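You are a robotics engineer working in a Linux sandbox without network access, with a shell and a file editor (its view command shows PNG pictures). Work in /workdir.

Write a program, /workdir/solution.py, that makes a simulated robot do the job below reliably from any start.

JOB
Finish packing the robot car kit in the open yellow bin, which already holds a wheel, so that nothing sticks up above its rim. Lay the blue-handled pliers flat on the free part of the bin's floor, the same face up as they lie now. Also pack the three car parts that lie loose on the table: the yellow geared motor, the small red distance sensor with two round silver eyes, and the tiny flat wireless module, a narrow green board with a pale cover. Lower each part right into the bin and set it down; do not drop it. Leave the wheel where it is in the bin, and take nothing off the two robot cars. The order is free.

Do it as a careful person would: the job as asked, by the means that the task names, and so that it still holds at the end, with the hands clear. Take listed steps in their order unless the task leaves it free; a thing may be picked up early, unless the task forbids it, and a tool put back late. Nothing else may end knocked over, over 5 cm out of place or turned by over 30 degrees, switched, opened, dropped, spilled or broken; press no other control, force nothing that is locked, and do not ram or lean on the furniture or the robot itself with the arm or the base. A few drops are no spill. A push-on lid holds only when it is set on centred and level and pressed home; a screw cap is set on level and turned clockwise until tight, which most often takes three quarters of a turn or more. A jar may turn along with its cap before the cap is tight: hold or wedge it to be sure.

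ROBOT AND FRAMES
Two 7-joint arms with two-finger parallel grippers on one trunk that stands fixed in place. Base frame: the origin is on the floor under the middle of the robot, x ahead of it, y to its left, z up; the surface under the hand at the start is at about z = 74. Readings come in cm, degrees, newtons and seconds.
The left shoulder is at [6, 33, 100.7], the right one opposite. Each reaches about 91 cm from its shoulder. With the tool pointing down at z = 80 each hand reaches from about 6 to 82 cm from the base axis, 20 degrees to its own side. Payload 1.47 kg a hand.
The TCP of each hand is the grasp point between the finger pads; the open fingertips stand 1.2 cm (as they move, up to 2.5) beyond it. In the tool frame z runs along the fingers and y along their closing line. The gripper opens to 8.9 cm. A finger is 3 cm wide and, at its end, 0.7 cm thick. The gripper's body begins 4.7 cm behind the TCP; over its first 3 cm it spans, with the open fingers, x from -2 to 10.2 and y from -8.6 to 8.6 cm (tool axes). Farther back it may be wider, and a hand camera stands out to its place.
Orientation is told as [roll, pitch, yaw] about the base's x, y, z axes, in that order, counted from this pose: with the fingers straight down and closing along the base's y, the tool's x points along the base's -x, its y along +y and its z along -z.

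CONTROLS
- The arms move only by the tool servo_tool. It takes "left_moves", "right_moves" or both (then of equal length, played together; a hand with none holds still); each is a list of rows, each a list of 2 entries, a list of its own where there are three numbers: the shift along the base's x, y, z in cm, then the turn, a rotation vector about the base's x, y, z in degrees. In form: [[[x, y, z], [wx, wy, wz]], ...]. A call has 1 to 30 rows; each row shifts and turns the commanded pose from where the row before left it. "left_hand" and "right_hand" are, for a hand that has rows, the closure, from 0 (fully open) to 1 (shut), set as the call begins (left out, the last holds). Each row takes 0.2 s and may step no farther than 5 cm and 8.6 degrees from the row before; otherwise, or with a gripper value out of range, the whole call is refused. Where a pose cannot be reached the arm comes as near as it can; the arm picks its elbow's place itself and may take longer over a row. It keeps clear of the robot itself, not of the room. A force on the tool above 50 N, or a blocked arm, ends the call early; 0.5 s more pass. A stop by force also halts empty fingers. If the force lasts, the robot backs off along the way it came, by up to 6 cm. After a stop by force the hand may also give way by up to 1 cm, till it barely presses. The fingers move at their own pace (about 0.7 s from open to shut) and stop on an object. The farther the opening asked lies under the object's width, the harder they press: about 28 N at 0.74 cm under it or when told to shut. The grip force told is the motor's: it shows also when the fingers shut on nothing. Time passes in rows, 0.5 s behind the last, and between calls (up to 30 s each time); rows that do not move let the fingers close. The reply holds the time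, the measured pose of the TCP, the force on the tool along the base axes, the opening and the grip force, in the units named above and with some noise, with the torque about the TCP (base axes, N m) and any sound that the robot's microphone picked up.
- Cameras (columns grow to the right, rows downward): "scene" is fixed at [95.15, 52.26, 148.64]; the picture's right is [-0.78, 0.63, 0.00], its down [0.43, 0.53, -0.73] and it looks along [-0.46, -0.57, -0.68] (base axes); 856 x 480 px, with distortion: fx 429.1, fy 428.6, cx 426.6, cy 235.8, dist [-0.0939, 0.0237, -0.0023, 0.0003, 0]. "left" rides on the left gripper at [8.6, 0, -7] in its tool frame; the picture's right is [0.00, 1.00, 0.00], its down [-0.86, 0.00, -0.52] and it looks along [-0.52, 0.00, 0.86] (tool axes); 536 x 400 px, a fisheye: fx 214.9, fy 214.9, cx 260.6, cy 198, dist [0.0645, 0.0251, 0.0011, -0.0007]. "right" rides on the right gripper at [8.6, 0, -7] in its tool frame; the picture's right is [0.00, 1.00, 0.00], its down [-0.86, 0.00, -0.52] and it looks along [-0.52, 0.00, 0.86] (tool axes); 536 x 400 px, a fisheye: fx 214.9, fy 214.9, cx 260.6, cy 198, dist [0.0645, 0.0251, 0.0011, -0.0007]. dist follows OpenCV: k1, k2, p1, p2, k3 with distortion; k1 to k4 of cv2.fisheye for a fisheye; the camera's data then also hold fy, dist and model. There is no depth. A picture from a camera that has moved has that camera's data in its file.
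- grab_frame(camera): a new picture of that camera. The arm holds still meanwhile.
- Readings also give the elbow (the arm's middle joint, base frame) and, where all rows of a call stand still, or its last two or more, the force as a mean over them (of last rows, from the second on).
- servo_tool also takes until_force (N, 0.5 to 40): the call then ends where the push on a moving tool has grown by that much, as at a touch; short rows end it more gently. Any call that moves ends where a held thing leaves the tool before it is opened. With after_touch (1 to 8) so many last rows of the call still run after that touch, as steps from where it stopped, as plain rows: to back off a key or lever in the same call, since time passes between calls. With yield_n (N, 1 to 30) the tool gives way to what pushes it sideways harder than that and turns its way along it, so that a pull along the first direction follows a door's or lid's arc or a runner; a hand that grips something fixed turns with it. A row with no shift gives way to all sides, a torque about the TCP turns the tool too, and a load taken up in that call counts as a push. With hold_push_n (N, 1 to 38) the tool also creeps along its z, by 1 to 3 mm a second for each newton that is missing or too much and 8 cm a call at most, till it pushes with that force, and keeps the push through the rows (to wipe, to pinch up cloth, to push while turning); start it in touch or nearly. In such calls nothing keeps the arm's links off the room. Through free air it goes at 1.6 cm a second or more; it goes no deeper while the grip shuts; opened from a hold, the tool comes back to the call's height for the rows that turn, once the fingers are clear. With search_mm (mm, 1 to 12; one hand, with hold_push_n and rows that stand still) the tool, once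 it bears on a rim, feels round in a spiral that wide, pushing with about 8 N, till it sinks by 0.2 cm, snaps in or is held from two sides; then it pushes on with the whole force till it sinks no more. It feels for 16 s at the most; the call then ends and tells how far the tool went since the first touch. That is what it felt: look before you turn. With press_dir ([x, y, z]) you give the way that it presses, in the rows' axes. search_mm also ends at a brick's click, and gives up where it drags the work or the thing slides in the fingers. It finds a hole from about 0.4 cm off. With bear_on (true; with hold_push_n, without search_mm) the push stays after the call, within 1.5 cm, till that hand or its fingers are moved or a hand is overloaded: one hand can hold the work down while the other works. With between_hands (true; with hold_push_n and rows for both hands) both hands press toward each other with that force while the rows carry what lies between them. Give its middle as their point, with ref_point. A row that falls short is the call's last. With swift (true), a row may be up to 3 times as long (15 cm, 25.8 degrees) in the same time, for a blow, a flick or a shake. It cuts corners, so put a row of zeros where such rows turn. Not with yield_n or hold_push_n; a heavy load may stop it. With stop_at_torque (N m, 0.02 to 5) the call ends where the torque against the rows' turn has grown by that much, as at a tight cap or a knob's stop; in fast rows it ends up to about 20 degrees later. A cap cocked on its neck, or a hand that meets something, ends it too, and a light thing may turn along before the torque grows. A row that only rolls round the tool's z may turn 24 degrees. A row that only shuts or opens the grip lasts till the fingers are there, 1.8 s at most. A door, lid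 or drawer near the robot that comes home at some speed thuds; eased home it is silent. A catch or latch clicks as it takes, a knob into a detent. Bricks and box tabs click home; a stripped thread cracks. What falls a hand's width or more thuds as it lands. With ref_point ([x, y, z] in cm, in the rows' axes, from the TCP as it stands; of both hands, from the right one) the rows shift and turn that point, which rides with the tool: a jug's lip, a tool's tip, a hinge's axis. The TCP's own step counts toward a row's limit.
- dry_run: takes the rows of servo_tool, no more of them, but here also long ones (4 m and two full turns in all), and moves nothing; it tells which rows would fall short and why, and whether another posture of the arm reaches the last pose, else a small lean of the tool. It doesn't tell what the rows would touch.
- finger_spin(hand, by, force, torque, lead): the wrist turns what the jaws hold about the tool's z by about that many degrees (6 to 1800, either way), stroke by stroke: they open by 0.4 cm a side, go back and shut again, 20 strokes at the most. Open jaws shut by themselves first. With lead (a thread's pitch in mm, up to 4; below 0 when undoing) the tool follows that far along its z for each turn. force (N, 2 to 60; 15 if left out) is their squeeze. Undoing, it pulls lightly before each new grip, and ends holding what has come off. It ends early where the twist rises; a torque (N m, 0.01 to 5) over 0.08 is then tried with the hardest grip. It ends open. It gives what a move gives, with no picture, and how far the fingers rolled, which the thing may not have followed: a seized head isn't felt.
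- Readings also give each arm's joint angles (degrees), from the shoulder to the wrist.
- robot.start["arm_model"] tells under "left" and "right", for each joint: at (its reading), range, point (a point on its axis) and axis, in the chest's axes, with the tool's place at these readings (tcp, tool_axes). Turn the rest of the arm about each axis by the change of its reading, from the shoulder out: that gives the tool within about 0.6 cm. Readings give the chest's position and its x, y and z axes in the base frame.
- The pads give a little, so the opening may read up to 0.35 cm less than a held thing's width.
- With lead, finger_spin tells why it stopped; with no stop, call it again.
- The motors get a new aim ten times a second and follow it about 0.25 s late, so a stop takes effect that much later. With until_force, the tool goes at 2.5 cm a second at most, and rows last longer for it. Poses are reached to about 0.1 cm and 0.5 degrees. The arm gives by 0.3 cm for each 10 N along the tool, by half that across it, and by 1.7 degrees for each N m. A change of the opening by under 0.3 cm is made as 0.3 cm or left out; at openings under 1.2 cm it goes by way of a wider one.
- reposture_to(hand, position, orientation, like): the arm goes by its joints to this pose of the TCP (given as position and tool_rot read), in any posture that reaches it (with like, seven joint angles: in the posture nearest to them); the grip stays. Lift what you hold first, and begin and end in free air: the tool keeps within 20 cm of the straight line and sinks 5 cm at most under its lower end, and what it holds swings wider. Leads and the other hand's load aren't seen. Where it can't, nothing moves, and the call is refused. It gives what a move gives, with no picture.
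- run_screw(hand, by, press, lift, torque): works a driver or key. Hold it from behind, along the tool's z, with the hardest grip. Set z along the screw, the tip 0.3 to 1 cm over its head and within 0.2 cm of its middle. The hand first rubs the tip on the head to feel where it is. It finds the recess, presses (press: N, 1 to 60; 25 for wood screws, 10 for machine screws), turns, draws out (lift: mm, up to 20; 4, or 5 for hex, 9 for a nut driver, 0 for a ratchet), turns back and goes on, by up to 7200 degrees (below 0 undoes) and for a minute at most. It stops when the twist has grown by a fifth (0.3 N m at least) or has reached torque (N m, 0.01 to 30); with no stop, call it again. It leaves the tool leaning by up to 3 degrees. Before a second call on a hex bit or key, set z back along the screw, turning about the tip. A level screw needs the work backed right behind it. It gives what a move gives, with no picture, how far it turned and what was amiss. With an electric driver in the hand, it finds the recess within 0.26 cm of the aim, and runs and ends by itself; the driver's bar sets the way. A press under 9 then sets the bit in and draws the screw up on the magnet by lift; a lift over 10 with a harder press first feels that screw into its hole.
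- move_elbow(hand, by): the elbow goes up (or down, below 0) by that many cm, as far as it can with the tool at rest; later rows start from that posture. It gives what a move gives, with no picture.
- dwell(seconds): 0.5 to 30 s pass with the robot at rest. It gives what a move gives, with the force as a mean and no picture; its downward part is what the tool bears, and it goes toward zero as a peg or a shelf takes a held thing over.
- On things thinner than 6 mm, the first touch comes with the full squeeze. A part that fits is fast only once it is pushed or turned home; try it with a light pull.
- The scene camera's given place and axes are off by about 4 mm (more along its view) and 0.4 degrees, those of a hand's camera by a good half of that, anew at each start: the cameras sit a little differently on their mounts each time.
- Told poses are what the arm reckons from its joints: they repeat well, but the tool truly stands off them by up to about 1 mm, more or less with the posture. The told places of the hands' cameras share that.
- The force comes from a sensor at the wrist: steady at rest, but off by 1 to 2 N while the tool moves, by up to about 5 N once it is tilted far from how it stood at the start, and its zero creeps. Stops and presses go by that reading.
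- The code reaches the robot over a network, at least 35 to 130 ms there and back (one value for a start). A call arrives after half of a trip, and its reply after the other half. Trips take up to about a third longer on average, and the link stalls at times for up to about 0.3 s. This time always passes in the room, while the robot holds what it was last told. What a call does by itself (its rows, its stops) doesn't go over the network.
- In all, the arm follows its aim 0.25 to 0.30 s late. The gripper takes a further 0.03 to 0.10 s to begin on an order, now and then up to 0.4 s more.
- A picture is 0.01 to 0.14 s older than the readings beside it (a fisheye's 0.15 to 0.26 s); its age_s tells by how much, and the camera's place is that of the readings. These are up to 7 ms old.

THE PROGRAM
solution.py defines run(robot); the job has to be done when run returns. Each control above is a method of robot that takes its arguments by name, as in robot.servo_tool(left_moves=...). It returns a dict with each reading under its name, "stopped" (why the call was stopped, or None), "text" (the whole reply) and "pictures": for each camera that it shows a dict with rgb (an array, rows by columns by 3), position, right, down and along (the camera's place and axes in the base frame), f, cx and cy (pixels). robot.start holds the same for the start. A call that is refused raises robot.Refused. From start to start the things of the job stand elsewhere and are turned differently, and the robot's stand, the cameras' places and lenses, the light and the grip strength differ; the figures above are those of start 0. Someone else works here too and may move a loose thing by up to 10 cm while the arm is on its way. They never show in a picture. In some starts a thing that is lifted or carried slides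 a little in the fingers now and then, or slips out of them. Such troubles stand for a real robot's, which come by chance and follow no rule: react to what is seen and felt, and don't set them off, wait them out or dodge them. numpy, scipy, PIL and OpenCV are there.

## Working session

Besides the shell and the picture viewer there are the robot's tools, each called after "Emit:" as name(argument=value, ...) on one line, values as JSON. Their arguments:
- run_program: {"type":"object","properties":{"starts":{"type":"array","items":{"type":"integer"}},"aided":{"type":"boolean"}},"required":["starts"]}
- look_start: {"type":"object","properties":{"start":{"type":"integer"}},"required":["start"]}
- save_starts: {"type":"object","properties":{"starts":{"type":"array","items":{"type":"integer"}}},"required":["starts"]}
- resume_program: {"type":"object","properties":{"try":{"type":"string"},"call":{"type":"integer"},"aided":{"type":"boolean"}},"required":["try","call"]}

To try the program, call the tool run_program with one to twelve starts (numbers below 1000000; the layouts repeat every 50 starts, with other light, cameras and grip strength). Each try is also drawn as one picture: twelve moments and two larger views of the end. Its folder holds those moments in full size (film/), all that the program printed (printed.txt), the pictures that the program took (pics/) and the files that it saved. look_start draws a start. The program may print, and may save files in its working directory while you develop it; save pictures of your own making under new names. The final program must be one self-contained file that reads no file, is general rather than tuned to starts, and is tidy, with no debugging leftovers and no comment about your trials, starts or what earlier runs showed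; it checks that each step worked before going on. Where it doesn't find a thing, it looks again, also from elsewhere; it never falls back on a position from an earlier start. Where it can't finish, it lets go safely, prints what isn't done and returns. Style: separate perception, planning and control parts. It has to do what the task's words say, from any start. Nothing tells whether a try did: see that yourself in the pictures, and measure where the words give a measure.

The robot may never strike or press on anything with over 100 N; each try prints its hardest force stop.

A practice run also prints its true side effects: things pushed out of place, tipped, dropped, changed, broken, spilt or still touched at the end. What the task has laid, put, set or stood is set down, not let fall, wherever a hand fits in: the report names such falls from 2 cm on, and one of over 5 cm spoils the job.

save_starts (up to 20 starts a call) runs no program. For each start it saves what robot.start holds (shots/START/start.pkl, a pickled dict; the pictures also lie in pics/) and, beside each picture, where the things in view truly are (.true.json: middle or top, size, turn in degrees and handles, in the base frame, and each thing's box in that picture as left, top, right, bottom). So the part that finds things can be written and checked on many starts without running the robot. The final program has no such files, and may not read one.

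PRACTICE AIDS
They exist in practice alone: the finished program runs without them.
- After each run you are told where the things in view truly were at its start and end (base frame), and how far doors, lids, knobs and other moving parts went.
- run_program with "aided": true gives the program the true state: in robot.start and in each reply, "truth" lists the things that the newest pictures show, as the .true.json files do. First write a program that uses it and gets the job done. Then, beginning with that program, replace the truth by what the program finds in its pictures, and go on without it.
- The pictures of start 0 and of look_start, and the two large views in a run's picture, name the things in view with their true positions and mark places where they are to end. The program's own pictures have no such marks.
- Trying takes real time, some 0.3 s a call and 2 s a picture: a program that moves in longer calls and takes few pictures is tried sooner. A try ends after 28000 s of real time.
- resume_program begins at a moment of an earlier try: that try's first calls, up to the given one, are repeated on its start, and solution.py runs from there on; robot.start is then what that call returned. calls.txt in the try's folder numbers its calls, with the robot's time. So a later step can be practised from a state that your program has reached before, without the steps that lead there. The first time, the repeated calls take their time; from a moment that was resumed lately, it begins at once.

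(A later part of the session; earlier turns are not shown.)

```bash
cd /workdir; cat src/c_view.py src/d_match.py
```

```text
# ======================================================================================================
# Perception
# ======================================================================================================

def sample(image, pixels):
    """Bilinear values of an image at any array of pixel places."""
    flat = np.ascontiguousarray(pixels, np.float32).reshape(-1, 2)
    count = len(flat)
    grid = np.zeros((-(-count // 1024) * 1024, 2), np.float32)
    grid[:count] = flat
    values = cv2.remap(image, grid.reshape(-1, 1024, 2), None, cv2.INTER_LINEAR, borderMode=cv2.BORDER_CONSTANT)
    return values.reshape((-1,) + image.shape[2:])[:count].reshape(pixels.shape[:-1] + image.shape[2:])


def disc(radius):
    return (np.hypot(*np.mgrid[-radius:radius + 1, -radius:radius + 1]) < radius + 0.5).astype(np.uint8)


class Camera:
    """A hand's fisheye camera: its lens and its mount in the tool frame."""

    def __init__(self, picture, tool):
        self.focal = np.array([picture["f"], picture["fy"]])
        self.centre = np.array([picture["cx"], picture["cy"]])
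        self.lens = np.array(picture["dist"], float)
        self.mount = tool.inverse() @ self.told_pose(picture)
        height, width = picture["rgb"].shape[:2]
        self.size = (height, width)
        across = (np.stack(np.meshgrid(np.arange(width), np.arange(height)), -1) - self.centre) / self.focal
        bent = np.linalg.norm(across, axis=-1) + 1e-9
        table = np.linspace(0, 1.6, 400)
        angle = np.interp(bent, self.bend(table), table)
        self.rays = np.dstack([across * (np.sin(angle) / bent)[..., None], np.cos(angle)])
        self.usable = (bent < 1.2) & (across[..., 1] < 0.57)

    @staticmethod
    def told_pose(picture):
        return Pose(np.array(picture["position"], float),
                    np.array([picture["right"], picture["down"], picture["along"]], float).T)

    def bend(self, angle):
        return angle * np.polyval(np.r_[self.lens[::-1], 1.0], angle * angle)

    def pixels(self, local):
        """Pixel places of points given in the camera's frame."""
        radius = np.hypot(local[..., 0], local[..., 1]) + 1e-9
        scale = self.bend(np.minimum(np.arctan2(radius, local[..., 2]), 1.6)) / radius
        return local[..., :2] * scale[..., None] * self.focal + self.centre

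    def tool_pixels(self, points, offset=0.0):
        return self.pixels(self.mount.inverse().apply(points) - offset)

    def calibrate(self, pictures):
        """Find how far the camera sits off its told place, from the outline of the open fingertips."""
        brightest = np.max([picture["rgb"] for picture in pictures], axis=0).mean(2).astype(np.float32)
        bright = cv2.GaussianBlur(np.minimum(brightest, np.percentile(brightest[self.usable], 15)), (0, 0), 0.8)
        tip, inner = tip_reach(FULL_OPENING), FULL_OPENING / 2
        edges = [([1.5, inner + 0.2, tip], [1.5, inner + 0.6, tip]),
                 ([-1.2, inner, tip - 0.1], [1.0, inner, tip - 0.1]),
                 ([-1.5, inner, tip - 2.4], [-1.5, inner, tip - 0.6])]
        points, normals = [], []
        for side, (a, b) in itertools.product((1, -1), edges):
            line = np.linspace(a, b, 8) * [1, side, 1]
            run = np.gradient(self.tool_pixels(line), axis=0)
            points.append(line)
            normals.append(side * run[:, ::-1] * [1, -1] / np.linalg.norm(run, axis=1, keepdims=True))
        points, normals = np.vstack(points), np.vstack(normals)

        def contrast(offsets, reach):
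            pixels = self.tool_pixels(points, offsets[..., None, :])
            return (sample(bright, pixels + reach * normals) - sample(bright, pixels - reach * normals)).mean(-1)

        offset = np.zeros(3)
        for span, reach in ((0.8, 2.0), (0.16, 1.2), (0.04, 1.2)):
            offsets = offset + lattice(*[np.linspace(-span, span, 17)] * 3)
            offset = offsets[np.argmax(contrast(offsets, reach))]
        self.mount = self.mount.shifted(self.mount.axes @ offset)


class View:
    """One picture with its camera's pose, its colours relative to the table's and its bare-table mask."""

    def __init__(self, camera, picture, tool, opening):
        self.camera = camera
        self.tool = tool
        self.pose = Pose(tool.apply(camera.mount.position), camera.told_pose(picture).axes)
        self.rays = (camera.rays @ self.pose.axes.T).astype(np.float32)
        self.fingers = self.covered([camera.tool_pixels(part) for part in finger_parts(opening)], 1)
        self.visible = camera.usable & ~self.fingers
        logs = np.log(cv2.GaussianBlur(picture["rgb"].astype(np.float32), (0, 0), 0.6) + 10.0)
        light = logs @ np.float32([0.3, 0.5, 0.2])
        colour = np.dstack([light, logs[..., 0] - logs[..., 1], logs[..., 2] - logs[..., 1]])
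        slope = np.hypot(*np.gradient(cv2.GaussianBlur(light, (0, 0), 0.9)))
        table = self.table_pixels(colour, slope)
        self.colour = colour - np.median(colour[table], axis=0)
        self.bare = self.bare_table(slope, table)
        self.layers = np.dstack([self.colour, self.visible * (1 + self.bare)]).astype(np.float32)

    def covered(self, outlines, margin):
        """The mask of the hulls of sets of pixel places, widened by a margin."""
        mask = np.zeros(self.camera.size, np.uint8)
        for outline in outlines:
            cv2.fillConvexPoly(mask, cv2.convexHull(outline.round().astype(np.int32)), 1)
        return cv2.dilate(mask, disc(margin)) > 0

    def patch(self, sighting, margin):
        return self.covered([self.pixels(sighting.pose.apply(sighting.kind.points(20.0)))], margin)

    def table_pixels(self, colour, slope):
        """The bright, smooth and nearly grey pixels below the horizon: mostly the table's top."""
        grey = self.visible & (self.rays[..., 2] < -0.3) & (np.abs(colour[..., 1:]).max(2) < 0.3)
        if grey.sum() < 500:
            return self.visible
        lit = grey & (colour[..., 0] > np.percentile(colour[grey][:, 0], 90) - 0.35)
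        return lit & (slope <= np.percentile(slope[lit], 80))

    def bare_table(self, slope, table):
        """Large grey regions without edges or lines; soft shadows count as table."""
        light = self.colour[..., 0]
        tint = np.abs(cv2.GaussianBlur(self.colour, (0, 0), 1.2)[..., 1:]).max(2)
        detail = np.abs(cv2.GaussianBlur(light, (0, 0), 0.8) - cv2.GaussianBlur(light, (0, 0), 1.6))
        smooth = detail < max(0.008, 5.0 * np.median(detail[table])) * (1 - np.minimum(light, 0))
        plain = self.visible & smooth & (slope < 0.045) & (tint < 0.08) & (light > -1.2)
        plain = cv2.morphologyEx(plain.astype(np.uint8), cv2.MORPH_OPEN, np.ones((3, 3), np.uint8))
        count, labels, stats, _ = cv2.connectedComponentsWithStats(plain, connectivity=4)
        area = stats[:, cv2.CC_STAT_AREA]
        level = np.bincount(labels.ravel(), light.ravel(), count) / np.maximum(area, 1)
        keep = (area > 500) & (level > -0.6)
        keep[0] = False
        return keep[labels]

    def evenly_lit(self):
        """The layers with each pixel's light taken against that of its neighbourhood."""
        light = self.colour[..., 0]
        ground = cv2.medianBlur(np.clip(200 + 60 * light, 0, 255).astype(np.uint8), 31).astype(np.float32)
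        return np.dstack([1.3 * (light - (cv2.GaussianBlur(ground, (0, 0), 2) - 200) / 60), self.layers[..., 1:]])

    def pixels(self, points):
        return self.camera.pixels((points - self.pose.position) @ self.pose.axes)

    def ground(self, mask, height=0.0):
        """Where the rays of the masked pixels meet the level that high above the table."""
        rays = self.rays[mask]
        length = (TABLE_Z + height - self.pose.position[2]) / np.minimum(rays[:, 2], -1e-3)
        return self.pose.position + rays * length[:, None]


def ramp(value, low, high):
    return np.clip((value - low) / (high - low), 0.0, 1.0)


def likeness(name, colour):
    """How well colours (light, red minus green, blue minus green; logs, relative to the ground) fit a name."""
    light, red, blue = colour[..., 0], colour[..., 1], colour[..., 2]
    if name == "blue":
        return ramp(blue - red, 0.12, 0.55) * ramp(blue, 0.05, 0.2)
    if name == "yellow":
        return ramp(-blue, 0.3, 1.1) * ramp(red, 0.6, 0.4)
    if name == "red":
        return ramp(red, 0.08, 0.45) * ramp(blue, -0.45, -0.2)
    if name == "green":
        return ramp(-red, 0.04, 0.35) * ramp(blue, 0.05, -0.08) * ramp(light, 0.0, -0.3)
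    grey = ramp(np.maximum(np.abs(red), np.abs(blue)), 0.45, 0.12)
    if name == "dark":
        return ramp(light, -0.1, -0.7) * (0.3 + 0.7 * grey)
    if name == "metal":
        return grey
    if name == "white":
        return grey * ramp(light, -0.2, 0.2)
    return grey * ramp(light, -0.6, -0.1)


@dataclass
class Sighting:
    """Where a thing is and how well the pictures bear that out; a score of 0 stands for a mere guess."""
    kind: Kind
    pose: Pose
    score: float


class Matcher:
    """Finds one kind of thing on the table by laying its outline, as each camera would see it, over the pictures."""
    LEVEL = TABLE_Z
    WITNESSES = 2
    WEIGHTS = {"rim": 2.0, "halo": 0.7, "metal": 0.7}

    def __init__(self, kind):
        self.kind = kind
        self.outlines = {}

    def layers(self, view):
        return view.layers

    def fit(self, name, colour, bare):
        """How well colours, and whether they are the bare table's, suit the part of the outline with that name."""
        if name == "halo":
            return 0.12 + 0.88 * bare
        if name == "rim":
            return (1 - likeness(self.kind.mark.colour, colour)) * likeness("pale", colour)
        return likeness(name, colour) * (1 - 0.9 * bare)

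    def outline(self, direction):
        """The points seen along a direction in the thing's frame, by colour, with a rim and a halo around them."""
        key = tuple(np.round(6 * direction / np.linalg.norm(direction)).astype(int))
        if key not in self.outlines:
            self.outlines[key] = self.cast(np.array(key) / np.linalg.norm(key) + [1e-4, 2e-4, 3e-4])
        return self.outlines[key]

    def cast(self, direction):
        kind = self.kind
        first = np.array([1.0, 0, 0]) - direction * direction[0]
        first /= np.linalg.norm(first)
        plane = np.array([first, np.cross(direction, first)])
        spans = np.abs(kind.points(20.0) @ plane.T).max(0) + 1.8
        across = [steps(-span, span, kind.grain) for span in spans]
        origins = lattice(*across) @ plane
        depths = []
        for part in kind.blocks:
            start, run = part.pose.inverse().apply(origins), direction @ part.pose.axes
            ends = np.array([(-part.half - start) / run, (part.half - start) / run])
            enter, leave = ends.min(0).max(1), ends.max(0).min(1)
            depths.append(np.where(enter < leave, enter, np.inf))
        depth = np.min(depths, axis=0)
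        colours = np.array([part.colour for part in kind.blocks])[np.argmin(depths, axis=0)]
        hit = np.isfinite(depth)
        missed = ~hit.reshape(len(across[0]), -1)
        apart, nearest = ndimage.distance_transform_edt(missed, kind.grain, return_indices=True)
        apart, depth = apart.ravel(), depth.reshape(apart.shape)[tuple(nearest)].ravel()
        surface = origins + depth[:, None] * direction
        groups = {"rim": surface[~hit & (apart < 3.1 * kind.grain)],
                  "halo": surface[(apart > 1.3) & (apart < 1.7)][::3]}
        groups.update({name: surface[hit & (colours == name)] for name in sorted(set(colours[hit]))})
        return {name: points for name, points in groups.items() if len(points) > 3}

    def scores(self, view, poses, thinning=1):
        """The fit (0 to 1) of nearly alike poses in one view, and the share of the thing that is in sight."""
        groups = self.outline((poses[0].position - view.pose.position) @ poses[0].axes)
        groups = {name: points[::thinning if len(points) > 12 * thinning else 1] for name, points in groups.items()}
        points = np.vstack(list(groups.values())) @ np.array([pose.axes.T for pose in poses])
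        values = sample(self.layers(view), view.pixels(points + np.array([pose.position for pose in poses])[:, None]))
        ends = np.cumsum([len(group) for group in groups.values()])
        parts = dict(zip(groups, np.split(values, ends[:-1], axis=1)))
        grey = (parts["rim"][..., 3] > 0.99) * (likeness("metal", parts["rim"]) + 0.01) + 1e-6
        ground = np.average(parts["rim"][..., 0], axis=1, weights=grey)
        total = np.full(len(poses), 0.0 if self.kind.mark.colour in groups else -3.0)
        weights = [self.WEIGHTS.get(name, 1.0) for name in parts]
        for (name, part), weight in zip(parts.items(), weights):
            fit = self.fit(name, part[..., :3] - np.outer(ground, [1, 0, 0])[:, None], np.maximum(part[..., 3] - 1, 0))
            seen = part[..., 3] > 0.99
            total += weight * np.log(((fit * seen).sum(1) + 0.3) / (seen.sum(1) + 1.0))
        in_sight = (values[:, ends[1]:, 3] > 0.99).mean(1)
        return np.exp(total / sum(weights)) * ramp(in_sight, 0.1, 0.55), in_sight

    def seeds(self, view):
        """Where patches like the thing's mark are seen."""
        mark = self.kind.mark
        mask = (self.fit(mark.colour, self.layers(view), 0.0) > 0.45) & view.visible & (view.rays[..., 2] < -0.3)
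        count, labels, stats, _ = cv2.connectedComponentsWithStats(mask.astype(np.uint8))
        if count < 2:
            return []
        places = view.ground(mask, self.LEVEL - TABLE_Z - self.kind.points(20.0)[:, 2].min())
        sizes = stats[1:, cv2.CC_STAT_AREA]
        middles = np.array([np.bincount(labels[mask], axis)[1:] for axis in places.T]).T / sizes[:, None]
        ranges = np.linalg.norm(middles - view.pose.position, axis=1)
        areas = sizes * (ranges / view.camera.focal[0]) ** 2
        return middles[(areas > mark.area[0]) & (areas < mark.area[1]) & (ranges < 48) & (sizes > 5)]

    def guess(self, view, seed):
        """The best coarse pose in each way of lying that puts the thing's mark on the seed."""
        kind = self.kind
        shifts = lattice(*[np.array([-2.5, 0, 2.5]) * kind.grain] * 2, [0])
        found = []
        for roll in kind.rolls:
            level = kind.resting(0, 0, 0, roll, self.LEVEL)
            best = (0.0, None)
            for yaw in range(0, 360, 10 if kind is PLIERS else 20):
                axes = turn(yaw) @ level.axes
                poses = [Pose((seed - axes @ key + shift) * [1, 1, 0] + level.position, axes)
                         for key in self.kind.mark.points for shift in shifts]
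                scores = self.scores(view, poses, thinning=5)[0]
                if scores.max() > best[0]:
                    best = (scores.max(), poses[int(np.argmax(scores))])
            found.append(Sighting(kind, best[1], best[0]))
        return found

    def best_views(self, views, pose):
        """The views that bear a pose out best, among those that have it in sight."""
        rated = []
        for view in views:
            if np.linalg.norm(view.pose.position - pose.position) < 50:
                (score,), (seen,) = self.scores(view, [pose], thinning=2)
                if seen > 0.55:
                    rated.append((score * (0.7 + 0.3 * seen), view))
        return [view for _, view in sorted(rated, key=lambda item: -item[0])[:self.WITNESSES]]

    def refine(self, views, pose):
        """Shift and turn a pose on its level until it fits the views best."""
        moves = lattice([0, -1, 1], [0, -1, 1], [0, -1, 1])
        swing = np.degrees(1.5 / self.kind.points(20.0)[:, 0].max())
        for step in (0.3, 0.15, 0.07, 0.03):
            for _ in range(6):
                poses = [Pose(pose.position + [x, y, 0], turn(swing * yaw) @ pose.axes) for x, y, yaw in moves * step]
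                scores = np.mean([self.scores(view, poses)[0] for view in views], axis=0)
                pose = poses[int(np.argmax(scores))]
                if np.argmax(scores) == 0:
                    break
        return Sighting(self.kind, pose, float(scores.max()))

    def search(self, views, allowed, hints=()):
        """Sightings at allowed places, best first. Hinted poses are tried even where the thing's mark does not show."""
        guesses = [guess for view in views for seed in self.seeds(view) if allowed(seed)
                   for guess in self.guess(view, seed) if guess.score > 0.3]
        guesses += [Sighting(self.kind, pose, 1.0) for pose in hints]
        found, tried = [], []
        for guess in sorted(guesses, key=lambda item: -item.score):
            if len(tried) >= 12 + len(hints) or any(alike(guess.pose, other) for other in tried):
                continue
            tried.append(guess.pose)
            chosen = self.best_views(views, guess.pose)
            if len(chosen) >= min(len(views), self.WITNESSES - 1):
                found.append(self.refine(chosen, guess.pose))
        return sorted(found, key=lambda item: -item.score)


def gapes(view, pliers, side):
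    """Whether the view shows the handle on that side of the pliers swung out about the hinge."""
    handle, swings = lattice(steps(-8, -2, 0.5), [2.0 * side], [0.4]) - HINGE, steps(-6, 30, 2)
    points = np.array([pliers.apply(HINGE + handle @ turn(swing * side)) for swing in swings])
    fits = likeness("blue", sample(view.colour, view.pixels(points))).mean(1)
    return fits.max() > 0.4 and swings[np.argmax(fits)] >= 10


class ShadeMatcher(Matcher):
    """Suggests where the module may lie in deep shade: only its pattern of dark, pale and dark stands out there.

    Other things show that pattern too, so more views have to agree on a pose.
    """
    WITNESSES = 4

    def __init__(self):
        blocks = [replace(part, colour="pale" if part.colour == "white" else "dark") for part in MODULE.blocks]
        super().__init__(replace(MODULE, blocks=blocks, mark=Mark("dark", [(-1.35, 0, 0)], (0.4, 4.0))))

    def layers(self, view):
        return view.evenly_lit

    def hints(self, views, allowed):
        poses = [sighting.pose for sighting in self.search(views, allowed)[:4]]
        return poses + [Pose(pose.position, turn(180) @ pose.axes) for pose in poses]


class BinMatcher(Matcher):
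    """Finds a thing on the bin's yellow floor. The motor's own yellow is only a little brighter and stronger."""
    LEVEL = TABLE_Z + FLOOR_HEIGHT
    WEIGHTS = {"rim": 1.5, "halo": 0.0, "yellow": 2.5}

    def layers(self, view):
        return view.evenly_lit

    def fit(self, name, colour, bare):
        """In the bin's shade all colours are weaker, and those of small parts blur into yellow."""
        light, red, blue = colour[..., 0], colour[..., 1], colour[..., 2]
        if name == "rim":
            return ramp(-blue, 0.2, 0.5) * (ramp(-blue, 1.2, 0.9) if self.kind is MOTOR else 1)
        if name == "yellow":
            return ramp(-blue, 0.9, 1.2) * ramp(light, -0.2, 0.05)
        if name == "blue":
            return ramp(blue - red, -0.1, 0.3)
        if name == "green":
            return ramp(red, 0.08, -0.08) * ramp(blue, 0.0, -0.2)
        if name == "red":
            return ramp(red, 0.13, 0.25) * ramp(blue, -0.65, -0.4)
        if name == "dark":
            return ramp(light, 0.05, -0.3) * ramp(blue, -0.7, -0.4)
        grey = ramp(blue, -0.6, -0.3) * ramp(blue - red, 0.2, 0.05)
        return grey * ramp(light, -0.2 if name == "white" else -1.0, 0.0)
```

```bash
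cd /workdir; sed -n 1,350p src/h_control.py
```

```text
# ======================================================================================================
# Control
# ======================================================================================================

class Setback(Exception):
    """A step did not work out and has to be tried afresh."""


class DeadEnd(Setback):
    """A setback that trying again will not mend."""


class Link:
    """The robot and its newest readings."""

    def __init__(self, robot):
        self.robot = robot
        self.readings = robot.start

    def call(self, control, **arguments):
        try:
            self.readings = getattr(self.robot, control)(**arguments)
        except self.robot.Refused as refusal:
            raise Setback(f"{control} was refused: {refusal}") from refusal
        return self.readings["stopped"]


class Arm:
    """One arm with its gripper, its camera and what it holds."""
    STILL = [[0.0, 0.0, 0.0], [0.0, 0.0, 0.0]]
    CREEP = 0.08

    def __init__(self, link, name):
        self.link, self.name = link, name
        self.kinematics = Kinematics(link.robot.start, name)
        self.first_picture = (link.robot.start["pictures"][name], self.pose, self.opening)
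        self.camera = Camera(*self.first_picture[:2])
        self.side = np.sign(self.kinematics.shoulder[1])
        self.load = None

    def reading(self, key):
        return np.array(self.link.readings[f"{self.name}_{key}"], float)

    @property
    def pose(self):
        return Pose(self.reading("position"), tool_axes(*self.reading("tool_rot")[::-1]))

    @property
    def joints(self):
        return np.radians(self.reading("joint angles"))

    @property
    def opening(self):
        return float(np.clip(self.reading("grip_width"), 0.0, FULL_OPENING))

    @property
    def points(self):
        return self.load.points if self.load else hand_points(round(self.opening, 1))

    def call(self, control, **arguments):
        """Use a control and make sure that the load is still there afterwards."""
        stopped = self.link.call(control, **arguments)
        if self.load and stopped:
            self.link.call("dwell", seconds=0.8)
        if self.load and self.opening < 0.25:
            self.load = None
            raise Setback("it slipped out of the fingers")
        return stopped

    def servo(self, rows, **options):
        for first in range(0, len(rows), 30):
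            stopped = self.call("servo_tool", **{f"{self.name}_moves": rows[first:first + 30]}, **options)
            if stopped:
                return stopped
        return None

    def follow(self, poses, **options):
        """Go through closely spaced poses; tells why the move was cut short, if it was."""
        rows = [[(b.position - a.position).tolist(),
                 Rotation.from_matrix(b.axes @ a.axes.T).as_rotvec(degrees=True).tolist()]
                for a, b in zip([self.pose] + poses, poses)]
        return self.servo(rows, **options)

    def travel(self, poses, **options):
        """Go through closely spaced poses and check that the tool got to the last."""
        stopped = self.follow(poses, **options)
        if not stopped and not alike(self.pose, poses[-1], 0.25, 1.2) and alike(self.pose, poses[-1], 3.0, 15.0):
            stopped = self.follow(blend(self.pose, poses[-1], 1.0), **options)
        if stopped or not alike(self.pose, poses[-1], 0.5, 2.5):
            raise Setback(stopped or "the tool did not get to its pose")

    def move(self, pose, spacing=3.5, **options):
        self.travel(blend(self.pose, pose, spacing), **options)

    def swing(self, pose):
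        """Go to a pose high above the table by the joints, ending with the elbow up."""
        joints = self.kinematics.solve(pose)
        if joints is None:
            raise Setback("a pose is out of reach")
        stopped = self.call("reposture_to", hand=self.name, position=pose.position.tolist(),
                            orientation=tool_angles(pose.axes)[::-1].tolist(), like=np.degrees(joints).tolist())
        if stopped:
            raise Setback(stopped)

    def set_opening(self, opening):
        self.servo([self.STILL] * 2, **{f"{self.name}_hand": float(np.clip(1 - opening / FULL_OPENING, 0, 1))})

    def release(self, play):
        """Open the fingers by a little and return where that leaves the thing."""
        sighting, self.load = self.load.sighting(self.pose), None
        self.set_opening(self.opening + play)
        return sighting

    def feel_down(self, depth, force):
        """Creep down until something is touched; tells whether it was."""
        rows = [[[0.0, 0.0, -self.CREEP], [0.0, 0.0, 0.0]]] * int(np.ceil(depth / self.CREEP))
        return self.servo(rows, until_force=force) is not None

    def picture(self):
        self.call("dwell", seconds=0.5)
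        return self.link.robot.grab_frame(camera=self.name)["pictures"][self.name], self.pose, self.opening

    def look(self):
        return View(self.camera, *self.picture())

    def parking(self):
        return Pose(np.array([28.0, 45.0 * self.side, SAFE_Z + 10]), tool_axes(120 * self.side))


class Team:
    """Both arms. One at a time works over the table while the other waits at the side."""

    def __init__(self, robot):
        self.link = Link(robot)
        self.arms = {name: Arm(self.link, name) for name in ("left", "right")}
        self.active = None
        self.scene = None

    def rise(self, arm):
        """Take the hand up to where it can swing freely."""
        if lowest(arm.pose, arm.points) < SAFE_Z - 0.6:
            top = self.scene and way_up(arm.kinematics, self.scene.obstacle_field(), arm.pose, arm.points, SAFE_Z)
            arm.move(top or at_height(arm.pose, arm.points, SAFE_Z))

    def park(self, arm):
        if not alike(arm.pose, arm.parking(), 2.0):
            self.rise(arm)
            arm.swing(arm.parking())

    def withdraw(self):
        for arm in self.arms.values():
            try:
                self.park(arm)
            except Setback as setback:
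                print(f"The {arm.name} hand did not get clear: {setback}")

    def bring(self, arm, pose, opening):
        """Bring an empty hand to a pose high above the table."""
        for other in self.arms.values():
            if other is not arm:
                self.park(other)
        self.active = arm
        self.rise(arm)
        if abs(arm.opening - opening) > 0.3:
            arm.set_opening(opening)
        arm.swing(pose)

    def picture_from(self, arm, place, tilts):
        """A picture with the camera high above the table, or None where the arm cannot get there."""
        pose = viewpoint(arm.kinematics, arm.camera.mount, np.r_[place[:2], TABLE_Z], tilts)
        if pose is None:
            return None
        try:
            self.bring(arm, pose, FULL_OPENING)
        except Setback:
            return None
        return arm.picture()

    def low_picture_from(self, arm, place):
        """A slanting picture from low over the table, or None where there is no room for that."""
        poses = low_viewpoint(arm.kinematics, arm.camera.mount, self.scene.obstacle_field(), np.r_[place[:2], TABLE_Z])
        if poses is None:
            return None
        try:
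            self.bring(arm, poses[0], NARROW_OPENING)
            arm.move(poses[1])
        except Setback:
            return None
        return arm.picture()

    def nearest_arm(self, place):
        return min(self.arms.values(),
                   key=lambda arm: np.linalg.norm(place - arm.kinematics.shoulder) - 8 * (arm is self.active))


class Scout:
    """Takes the pictures and keeps the scene up to date."""
    SEEN = 0.48
    SEEN_IN_BIN = 0.42

    def __init__(self, team):
        self.team = team
        self.matchers = {kind: Matcher(kind) for kind in KINDS}
        self.bin_matchers = {kind: BinMatcher(kind) for kind in KINDS}
        self.scene = None

    def sweep(self, arm, shift=0.0):
        """Pictures of this arm's half of the table."""
        for x, y in ((42, 37), (63, 37), (84, 37), (84, 12), (63, 12), (42, 12)):
            picture = self.team.picture_from(arm, [x, (y + shift) * arm.side], (15, 0, 31) if x < 50 else (31, 40))
            if picture is not None:
                yield picture

    def first_views(self, arm):
        """Views of this arm's half of the table, whose pictures also serve to calibrate its camera."""
        pictures = [arm.first_picture, *self.sweep(arm)]
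        arm.camera.calibrate([picture for picture, _, _ in pictures])
        return [View(arm.camera, *picture) for picture in pictures]

    def survey(self):
        """Find the bin and the things, and map the free room."""
        arms = self.team.arms.values()
        views = [view for arm in arms for view in self.first_views(arm)]
        bin_pose = find_bin(views)
        for shift in (-8.0, 8.0):
            if bin_pose is None:
                views = [view for arm in arms for view in self.look_over(arm, shift)]
                bin_pose = find_bin(views)
        if bin_pose is None:
            raise DeadEnd("the bin is not to be seen")
        self.scene = self.team.scene = Scene(bin_pose, find_wheel(views, bin_pose))
        for kind in KINDS:
            self.note(self.sightings(kind, views), kind.sure)
        for view in views:
            self.map(view)

    def sightings(self, kind, views, expected=None, in_shade=False):
        """Where on the table the views may show a thing, best first; in the bin, if it is expected there."""
        in_bin = expected and self.scene.in_bin(expected.position)
        matcher = (self.bin_matchers if in_bin else self.matchers)[kind]

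        def allowed(place):
            if in_bin:
                return self.scene.on_bin_floor(place)
            return not self.scene.in_bin(place) and (not expected or np.linalg.norm(place - expected.position) < 16)

        if expected:
            x, y, yaw = *expected.position[:2], bearing(expected.axes[:, 0])
            return matcher.search(views, allowed, [kind.resting(x, y, yaw, roll, matcher.LEVEL) for roll in kind.rolls])
        hints = ShadeMatcher().hints(views, allowed) if in_shade and kind is MODULE else []
        return matcher.search(views, allowed, hints)

    def note(self, sightings, least):
        """Enter the best of the sightings in the scene if it scores high enough; tells whether it did."""
        if not sightings or sightings[0].score < least:
            return False
        self.scene.loose[sightings[0].kind] = sightings[0]
        return True

    def recognise(self, kind, views, expected):
        """Enter a thing if the views show it about where it is expected or, beyond doubt, a little way off."""
        def near(sighting):
            return alike(sighting.pose, expected, 3.0, ANY_ANGLE)

        found = [sighting for sighting in self.sightings(kind, views, expected)
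                 if near(sighting) or sighting.score >= kind.sure]
        found.sort(key=lambda sighting: -sighting.score - 0.1 * near(sighting) - 0.06 * alike(sighting.pose, expected))
        return self.note(found, self.SEEN)

    def map(self, view):
        in_sight = [sighting for kind, sighting in self.scene.loose.items()
                    if self.matchers[kind].scores(view, [sighting.pose])[0][0] > 0.4]
        self.scene.clutter.carve(view, in_sight, self.scene.bin_pose)

    def look_over(self, arm, shift=0.0):
        return (View(arm.camera, *picture) for picture in self.sweep(arm, shift))

    def look_into_bin(self):
        """Views from above the bin, one at a time."""
        for offset in ((0, -4), (0, 4), (0, -11), (6, -2)):
            picture = self.team.picture_from(self.team.active, self.scene.bin_pose.apply([*offset, 0]), (31, 15, 0))
            if picture is not None:
                yield View(self.team.active.camera, *picture)

    def look_around(self, place):
        """Views from above and about a place, one at a time."""
        arm = self.team.nearest_arm(place)
        axes = turn(bearing(place - arm.kinematics.shoulder))
        for offset in ((0, 0), (6, 9), (6, -9), (-10, 8), (-10, -8), (12, 0)):
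            picture = self.team.picture_from(arm, place + axes @ [*offset, 0], (31, 45, 15, 0))
            if picture is not None:
                view = View(arm.camera, *picture)
                self.map(view)
                yield view

    def look_low(self, places):
        """Views from low over those of the places where there is room, one at a time."""
        for place in places:
            arm = self.team.nearest_arm(place)
            picture = self.team.low_picture_from(arm, place)
            if picture is not None:
                view = View(arm.camera, *picture)
                self.map(view)
                yield view

    def look_closely(self, place):
        """Low views of a place from the sides that face the robot."""
        axes = turn(bearing(place - self.team.nearest_arm(place).kinematics.shoulder))
        offsets = ((-15, 0), (-11, 8), (-11, -8), (-9, 0), (-5, 5), (-5, -5))
        return self.look_low(place + axes @ [*offset, 0] for offset in offsets)

    def look_under(self):
        """Low views of the edges of the tall clutter, which may hide something."""
        places = lattice(steps(40, -40, 10), steps(50, 80, 10), [TABLE_Z])[:, [1, 0, 2]]
        return self.look_low(places[self.scene.clutter.distances(self.scene.bin_pose)(places + [14, 0, 8]) < 1.0])

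    def locate(self, kind):
        """Look for a thing until sure of it: where it was last, all over the table, under the clutter's edges,
        and at last closely at each of the likeliest places."""
        last = self.scene.loose.get(kind)
        if last and last.score:
            return
        views = list(itertools.islice(self.look_around(last.pose.position), 3)) if last else []
        if views and self.recognise(kind, views, last.pose):
            return
        for arm in sorted(self.team.arms.values(), key=lambda arm: arm is not self.team.active):
            views += self.look_over(arm)
            if self.note(self.sightings(kind, views), kind.sure):
                return
        views += self.look_under()
        likely = []
        for sighting in self.sightings(kind, views, in_shade=True):
            if self.note([sighting], kind.sure):
                return
            if len(likely) < 3 and all(np.linalg.norm(sighting.pose.position - place) > 5 for place in likely):
                likely.append(sighting.pose.position)
        for place in likely:
            views += itertools.islice(self.look_closely(place), 4)
        if not self.note(self.sightings(kind, views, in_shade=True), 0.95 * kind.sure):
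            raise DeadEnd("it is not to be seen")

    def watch(self, place):
        """A function that tells how far the clutter about a place has been pushed since the start."""
        robot = self.team.link.robot
        watch = Watch(robot.start["pictures"]["scene"], self.scene, place)
        return lambda: watch.shift(robot.grab_frame(camera="scene")["pictures"]["scene"])

    @staticmethod
```

```bash
cd /workdir; sed -n 351,700p src/h_control.py
```

```text
    def look_at_load(arm):
        """A view of the held thing, and where that should be. Pliers that hang open would catch on things."""
        view, carried, free_side = arm.look(), arm.load.sighting(arm.pose), arm.load.site.free_side
        if free_side and gapes(view, carried.pose, free_side[1]):
            raise Setback("they have swung open")
        return view, carried

    def measure_load(self, arm):
        """Correct the place of the held thing in the fingers from a picture over the table."""
        view, carried = self.look_at_load(arm)
        found = self.matchers[carried.kind].refine([view], carried.pose)
        if found.score > self.SEEN:
            arm.load = replace(arm.load, held=arm.pose.inverse() @ found.pose)

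    def measure_over_bin(self, arm):
        """Measure the bin afresh from just above it, and the held thing too if it has clearly slid."""
        view, carried = self.look_at_load(arm)
        bin_pose = refit_bin(view, self.scene.bin_pose, carried)
        if bin_pose is None:
            raise Setback("the bin is not where it was")
        self.scene.bin_pose = bin_pose
        found = self.bin_matchers[carried.kind].refine([view], carried.pose)
        slide = found.pose.position - carried.pose.position
        if found.score > 0.65 and np.linalg.norm(slide) > 0.9:
            arm.load = replace(arm.load, held=arm.pose.inverse() @ carried.pose.shifted(slide))

    def see_in_bin(self, kind, views):
        """Enter where in the bin the views show a thing; tells whether they do."""
        scene = self.scene
        expected = scene.bin_pose @ scene.packed[kind] if kind in scene.packed else scene.bin_pose
        found = self.sightings(kind, views, expected)
        if not found or found[0].score < self.SEEN_IN_BIN:
            return False
        scene.packed[kind] = scene.bin_pose.inverse() @ found[0].pose
        return True

    def confirm(self, kind):
        """Look into the bin for a thing that has left the hand, and note what has to be taken up again."""
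        scene, views = self.scene, []
        scene.loose.pop(kind, None)
        for view in self.look_into_bin():
            views.append(view)
            if self.see_in_bin(kind, views):
                for other in [other for other in scene.packed if other is not kind]:
                    self.see_in_bin(other, views)
                if kind is PLIERS and not scene.lies_clear(kind):
                    scene.loose[kind] = Sighting(kind, scene.bin_pose @ scene.packed[kind], 1.0)
                return
        if kind in scene.packed:
            if self.note(self.sightings(kind, list(self.look_over(self.team.active))), kind.sure):
                del scene.packed[kind]
            else:
                print(f"{kind.name}: it was set down in the bin, but is not to be seen there")


class Packer:
    """Handles one thing at a time: picks it up, carries it and sets it down."""
    TRIES = 6
    HARMLESS_PUSH = 1.3

    def __init__(self, team, scout):
        self.team, self.scout, self.scene = team, scout, scout.scene
        self.shunned = {kind: [] for kind in KINDS}
        self.strokes = []

    @property
    def chains(self):
        return {name: arm.kinematics for name, arm in self.team.arms.items()}

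    def plan(self, kind):
        """Plan a pick, looking at the thing's surroundings from more sides while they seem tight; None if they are."""
        self.scout.locate(kind)
        place = self.scene.loose[kind].pose.position
        from_above, from_low = self.scout.look_around(place), self.scout.look_closely(place)
        for views, bearable in ((from_above, 1.2), (from_above, 1.2), (from_low, 4.0), (from_low, 4.0), ((), np.inf)):
            plan = plan_pick(self.scene, self.scene.loose[kind], self.chains, self.team.active.name, self.shunned[kind])
            if plan is not None and plan.strain + (plan.target is None) * REGRASP_COST <= bearable:
                return plan
            list(itertools.islice(views, 3))
        return None

    def close_in(self, arm, plan):
        """Bring the hand to the stand-off and return the thing's pose as seen from there."""
        grasp, kind = plan.grasp, plan.grasp.kind
        expected = self.scene.loose[kind].pose
        self.team.bring(arm, plan.entry, grasp.opening)
        arm.move(grasp.approach(expected)[0])
        view = arm.look()
        self.scene.guess(kind, expected)
        seen = self.scout.recognise(kind, [view], expected)
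        if not seen or not alike(self.scene.loose[kind].pose, expected, 1.5, 15.0):
            raise Setback("it does not lie as it did")
        self.scout.map(view)
        thing = self.scene.loose[kind].pose
        if grasp_room(grasp, thing, self.scene.obstacle_field(kind)) < 0.1:
            raise Setback("the hand has no room there")
        return thing

    def pinch(self, arm, grasp, thing):
        """Go down until the fingertips touch the surface, then close on the thing and lift it a little.

        The pliers are heavy for one handle, so that is taken as deep as can be.
        """
        approach, tool = grasp.approach(thing), grasp.tool_pose(thing)
        try:
            arm.move(approach[0])
            arm.move(approach[-1], 0.5, until_force=5.0)
            touched = arm.feel_down(LAST_DESCENT + 1.0, 2.5)
            if not touched or arm.pose.position[2] > tool.position[2] + 0.3:
                raise Setback("the fingertips did not meet the surface where it should be")
            growth = (tip_reach(grasp.site.width) - tip_reach(grasp.opening)) * -tool.axes[2, 2]
            arm.servo([[[0.0, 0.0, max(growth, 0.0) + TIP_GAP * (grasp.kind is not PLIERS)], [0.0, 0.0, 0.0]]])
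            arm.set_opening(0.0)
            if abs(arm.opening - grasp.site.width) > 0.55:
                raise Setback(f"the fingers closed to {arm.opening:.1f} cm")
        except Setback:
            self.scene.guess(grasp.kind, thing)
            arm.set_opening(max(grasp.opening, arm.opening + RELEASE_PLAY))
            arm.travel(through([arm.pose, arm.pose.shifted(UP * LAST_DESCENT), approach[0]], 1.0))
            raise
        load = grasp.load(thing)
        held = arm.pose.inverse() @ tool @ load.held
        arm.load = replace(load, held=held.shifted([0, -held.apply(grasp.site.point)[1], 0]), width=arm.opening)
        del self.scene.loose[grasp.kind]
        self.scene.packed.pop(grasp.kind, None)
        raised = arm.pose.shifted(UP * 0.4)
        arm.travel(through([arm.pose, raised, lift_off(self.scene.obstacle_field(), arm.load, raised)], 1.0))

    def carry(self, arm, goal):
        poses = plan_carry(self.scene, arm.kinematics, arm.load, arm.pose, arm.joints, goal)
        if poses is not None:
            arm.travel(poses)
            return
        top = way_up(arm.kinematics, self.scene.obstacle_field(), goal, arm.points, SAFE_Z)
        if top is None:
            raise Setback("there is no clear way to carry it")
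        self.team.rise(arm)
        arm.swing(top)
        if arm.load.site.free_side:
            arm.travel(through([arm.pose, arm.load.cradled(top), top]))
        arm.move(goal, 3.0)

    def lower(self, arm, pose, depth):
        """Lower the load until it bears on something. If that is not near the pose, take it up again."""
        start = arm.pose
        touched = (arm.follow(blend(start, pose.shifted(UP * 1.2), 0.5), until_force=5.0)
                   or arm.feel_down(1.2 + depth, 3.0))
        if touched and arm.pose.position[2] < pose.position[2] + 1.3:
            return True
        arm.move(start, 2.0)
        return False

    def stow(self, arm, plan):
        """Carry the load into the bin, set it down and take the hand out."""
        self.carry(arm, over_bin(self.scene.bin_pose @ plan.target, arm.points))
        shunned = []
        for _ in range(3):
            self.scout.measure_over_bin(arm)
            target = plan_set_down(self.scene, arm.kinematics, arm.load, arm.pose, plan.level, shunned)
            if target is None:
                break
            pose = self.scene.bin_pose @ target
            if not alike(arm.pose, over_bin(pose, arm.points), 3.0, 20.0):
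                self.carry(arm, over_bin(pose, arm.points))
            arm.move(over_bin(pose, arm.points))
            if self.lower(arm, pose, plan.level + 0.8):
                sighting = arm.release(RELEASE_PLAY)
                self.scene.packed[sighting.kind] = self.scene.bin_pose.inverse() @ sighting.pose
                arm.move(over_bin(arm.pose, arm.points), 1.0)
                return
            shunned.append(target)
        raise Setback("it could not be set down in the bin")

    def put_on_table(self, arm, tools, suits=None):
        """Set the load down at an open place near one of the given tool poses, where it can be taken anew."""
        pose = open_place(self.scene, arm.kinematics, arm.load, tools, suits)
        if pose is None:
            raise Setback("there is no open place for it")
        self.carry(arm, pose.shifted(UP * 4.0))
        if not self.lower(arm, pose, 1.2):
            raise Setback("it did not come to rest on the table")
        sighting = arm.release(2.0)
        self.scene.guess(sighting.kind, sighting.pose)
        arm.move(arm.pose.shifted(UP * 0.5 - arm.pose.axes[:, 2] * STAND_OFF), 2.0)

    def let_go(self, arm, tool):
        """Get rid of the load without letting it fall: on the open table, turned as it lay or as it is held now,
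        else on whatever is below."""
        turned = turn(tool_angles(arm.pose.axes)[0] - tool_angles(tool.axes)[0]) @ tool.axes
        for near in (tool, Pose(arm.pose.position, turned)):
            if arm.load:
                with contextlib.suppress(Setback):
                    self.put_on_table(arm, [near])
        if arm.load:
            start = arm.pose
            arm.follow(blend(start, at_height(start, arm.points, TABLE_Z - 1.0), 0.3), until_force=3.0)
            arm.release(RELEASE_PLAY)
            arm.move(start, 2.0)

    def go_gently(self, arm, poses, place):
        """Go through poses in short steps, and back again if the clutter about the place starts to move along."""
        pushed = self.scout.watch(place)
        limit = max(self.HARMLESS_PUSH, pushed() + 0.4)
        way = [arm.pose] + through([arm.pose] + poses, 0.35)
        for index in range(1, len(way), 2):
            try:
                arm.travel(way[index:index + 2], until_force=6.0)
                if pushed() > limit:
                    raise Setback("they push the clutter along")
            except Setback:
                arm.travel(through([arm.pose] + way[index - 1::-1], 0.4))
                raise

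    def rake(self, arm, stroke):
        """Make a stroke with the held pliers. They give a little in the fingers as their jaws meet the table."""
        self.carry(arm, stroke.tool_poses(arm.load)[0].shifted(UP * 2.5))
        self.scout.measure_load(arm)
        tools = stroke.tool_poses(arm.load)
        start = tools[0]
        arm.move(start.shifted(UP * 1.5))
        arm.follow(blend(arm.pose, start.shifted(-0.6 * UP), 0.15), until_force=4.0)
        lift = UP * (arm.pose.position[2] + 0.12 - start.position[2])
        self.strokes.append(stroke)
        self.scene.guess(stroke.thing.kind, stroke.thing.pose)
        try:
            self.go_gently(arm, [tool.shifted(lift) for tool in tools], stroke.thing.pose.position)
            self.scene.guess(stroke.thing.kind, stroke.track[-1])
        finally:
            arm.move(arm.pose.shifted(UP * 2.0))

    def handle(self, plan, use):
        """Pick a thing up and use it; tells whether that worked. If it is still held then, it goes on the table."""
        arm, kind = self.team.arms[plan.hand], plan.grasp.kind
        before, worked = self.scene.loose[kind], True
        try:
            self.pinch(arm, plan.grasp, self.close_in(arm, plan))
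            use(arm)
        except Setback as setback:
            print(f"{kind.name}: {setback}")
            worked = False
            if alike(self.scene.loose.get(kind, before).pose, before.pose, 1.5, 15.0):
                self.shunned[kind].append(plan.grasp)
        if arm.load:
            self.let_go(arm, plan.grasp.tool_pose(before.pose))
        if kind in self.scene.packed or kind not in self.scene.loose:
            self.scout.confirm(kind)
        return worked

    def take(self, plan):
        """One go at a thing, which ends in the bin or at a better place on the table."""
        self.handle(plan, lambda arm: plan.target and self.stow(arm, plan))

    def pack_neighbours(self, kind):
        """Pack the parts that lie near a thing, as far as the hand has room at them."""
        place = self.scene.loose[kind].pose.position
        for other, sighting in list(self.scene.loose.items()):
            if other not in (kind, PLIERS) and np.linalg.norm(sighting.pose.position - place) < 25:
                plan = self.plan(other)
                if plan is not None:
                    self.take(plan)

    def lay_ready(self, pick, course):
        """Lay the pliers, shut, about along a course at a place where a pick has room and is within reach."""
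        def suits(pliers):
            return (grasp_room(pick.grasp, pliers, obstacles) > 1.5
                    and way_in(self.chains[pick.hand], obstacles, pick.grasp, pliers) is not None)

        def lay(arm):
            poses = [Pose(place, turn(course + swing)) for swing in (0, 25, -25, 50, -50)]
            self.put_on_table(arm, [pose @ arm.load.held.inverse() for pose in poses], suits)

        plan = self.plan(PLIERS)
        if plan is not None:
            place, obstacles = self.scene.loose[PLIERS].pose.position, self.scene.obstacle_field(PLIERS)
            self.handle(plan, lay)

    def make_room(self, kind):
        """A plan to pick a thing up. While the hand has no room at it, it is raked out with the pliers."""
        for _ in range(self.TRIES):
            plan = self.plan(kind)
            if plan is not None:
                return plan
            pushed = self.scout.watch(self.scene.loose[kind].pose.position)
            if kind is PLIERS or PLIERS in self.scene.packed or pushed() > self.HARMLESS_PUSH + 1.0:
                break
            self.pack_neighbours(kind)
            self.scout.locate(PLIERS)
            sighting = self.scene.loose[kind]
            pick, stroke = plan_rake(self.scene, sighting, self.chains, self.shunned[PLIERS], self.strokes)
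            if pick is None:
                break
            if pick.entry is None or not self.handle(pick, functools.partial(self.rake, stroke=stroke)):
                self.lay_ready(pick, stroke.course)
        raise DeadEnd("there is no room for the hand at it")

    def pack(self, kind):
        self.take(self.make_room(kind))
        return self.scene.done(kind)

    def persist(self, step, kind):
        """Repeat a step until it tells that it is done, or the thing is packed."""
        for _ in range(self.TRIES):
            try:
                if self.scene.done(kind) or step(kind):
                    return
            except Setback as setback:
                print(f"{kind.name}: {setback}")
                if isinstance(setback, DeadEnd):
                    return

    def pack_all(self):
        """The pliers may be needed as a rake, so the parts that go in after them are checked for room first."""
        for kind in KINDS[KINDS.index(PLIERS) + 1:]:
            self.persist(self.make_room, kind)
        for kind in KINDS:
            self.persist(self.pack, kind)


def run(robot):
    team = Team(robot)
    scout = Scout(team)
    try:
        scout.survey()
        Packer(team, scout).pack_all()
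    except Setback as setback:
        print(f"Stopped: {setback}")
    team.withdraw()
    left = [kind.name for kind in KINDS if not (scout.scene and scout.scene.done(kind))]
    print("Not done: " + ", ".join(left) if left else "Everything is packed.")
```

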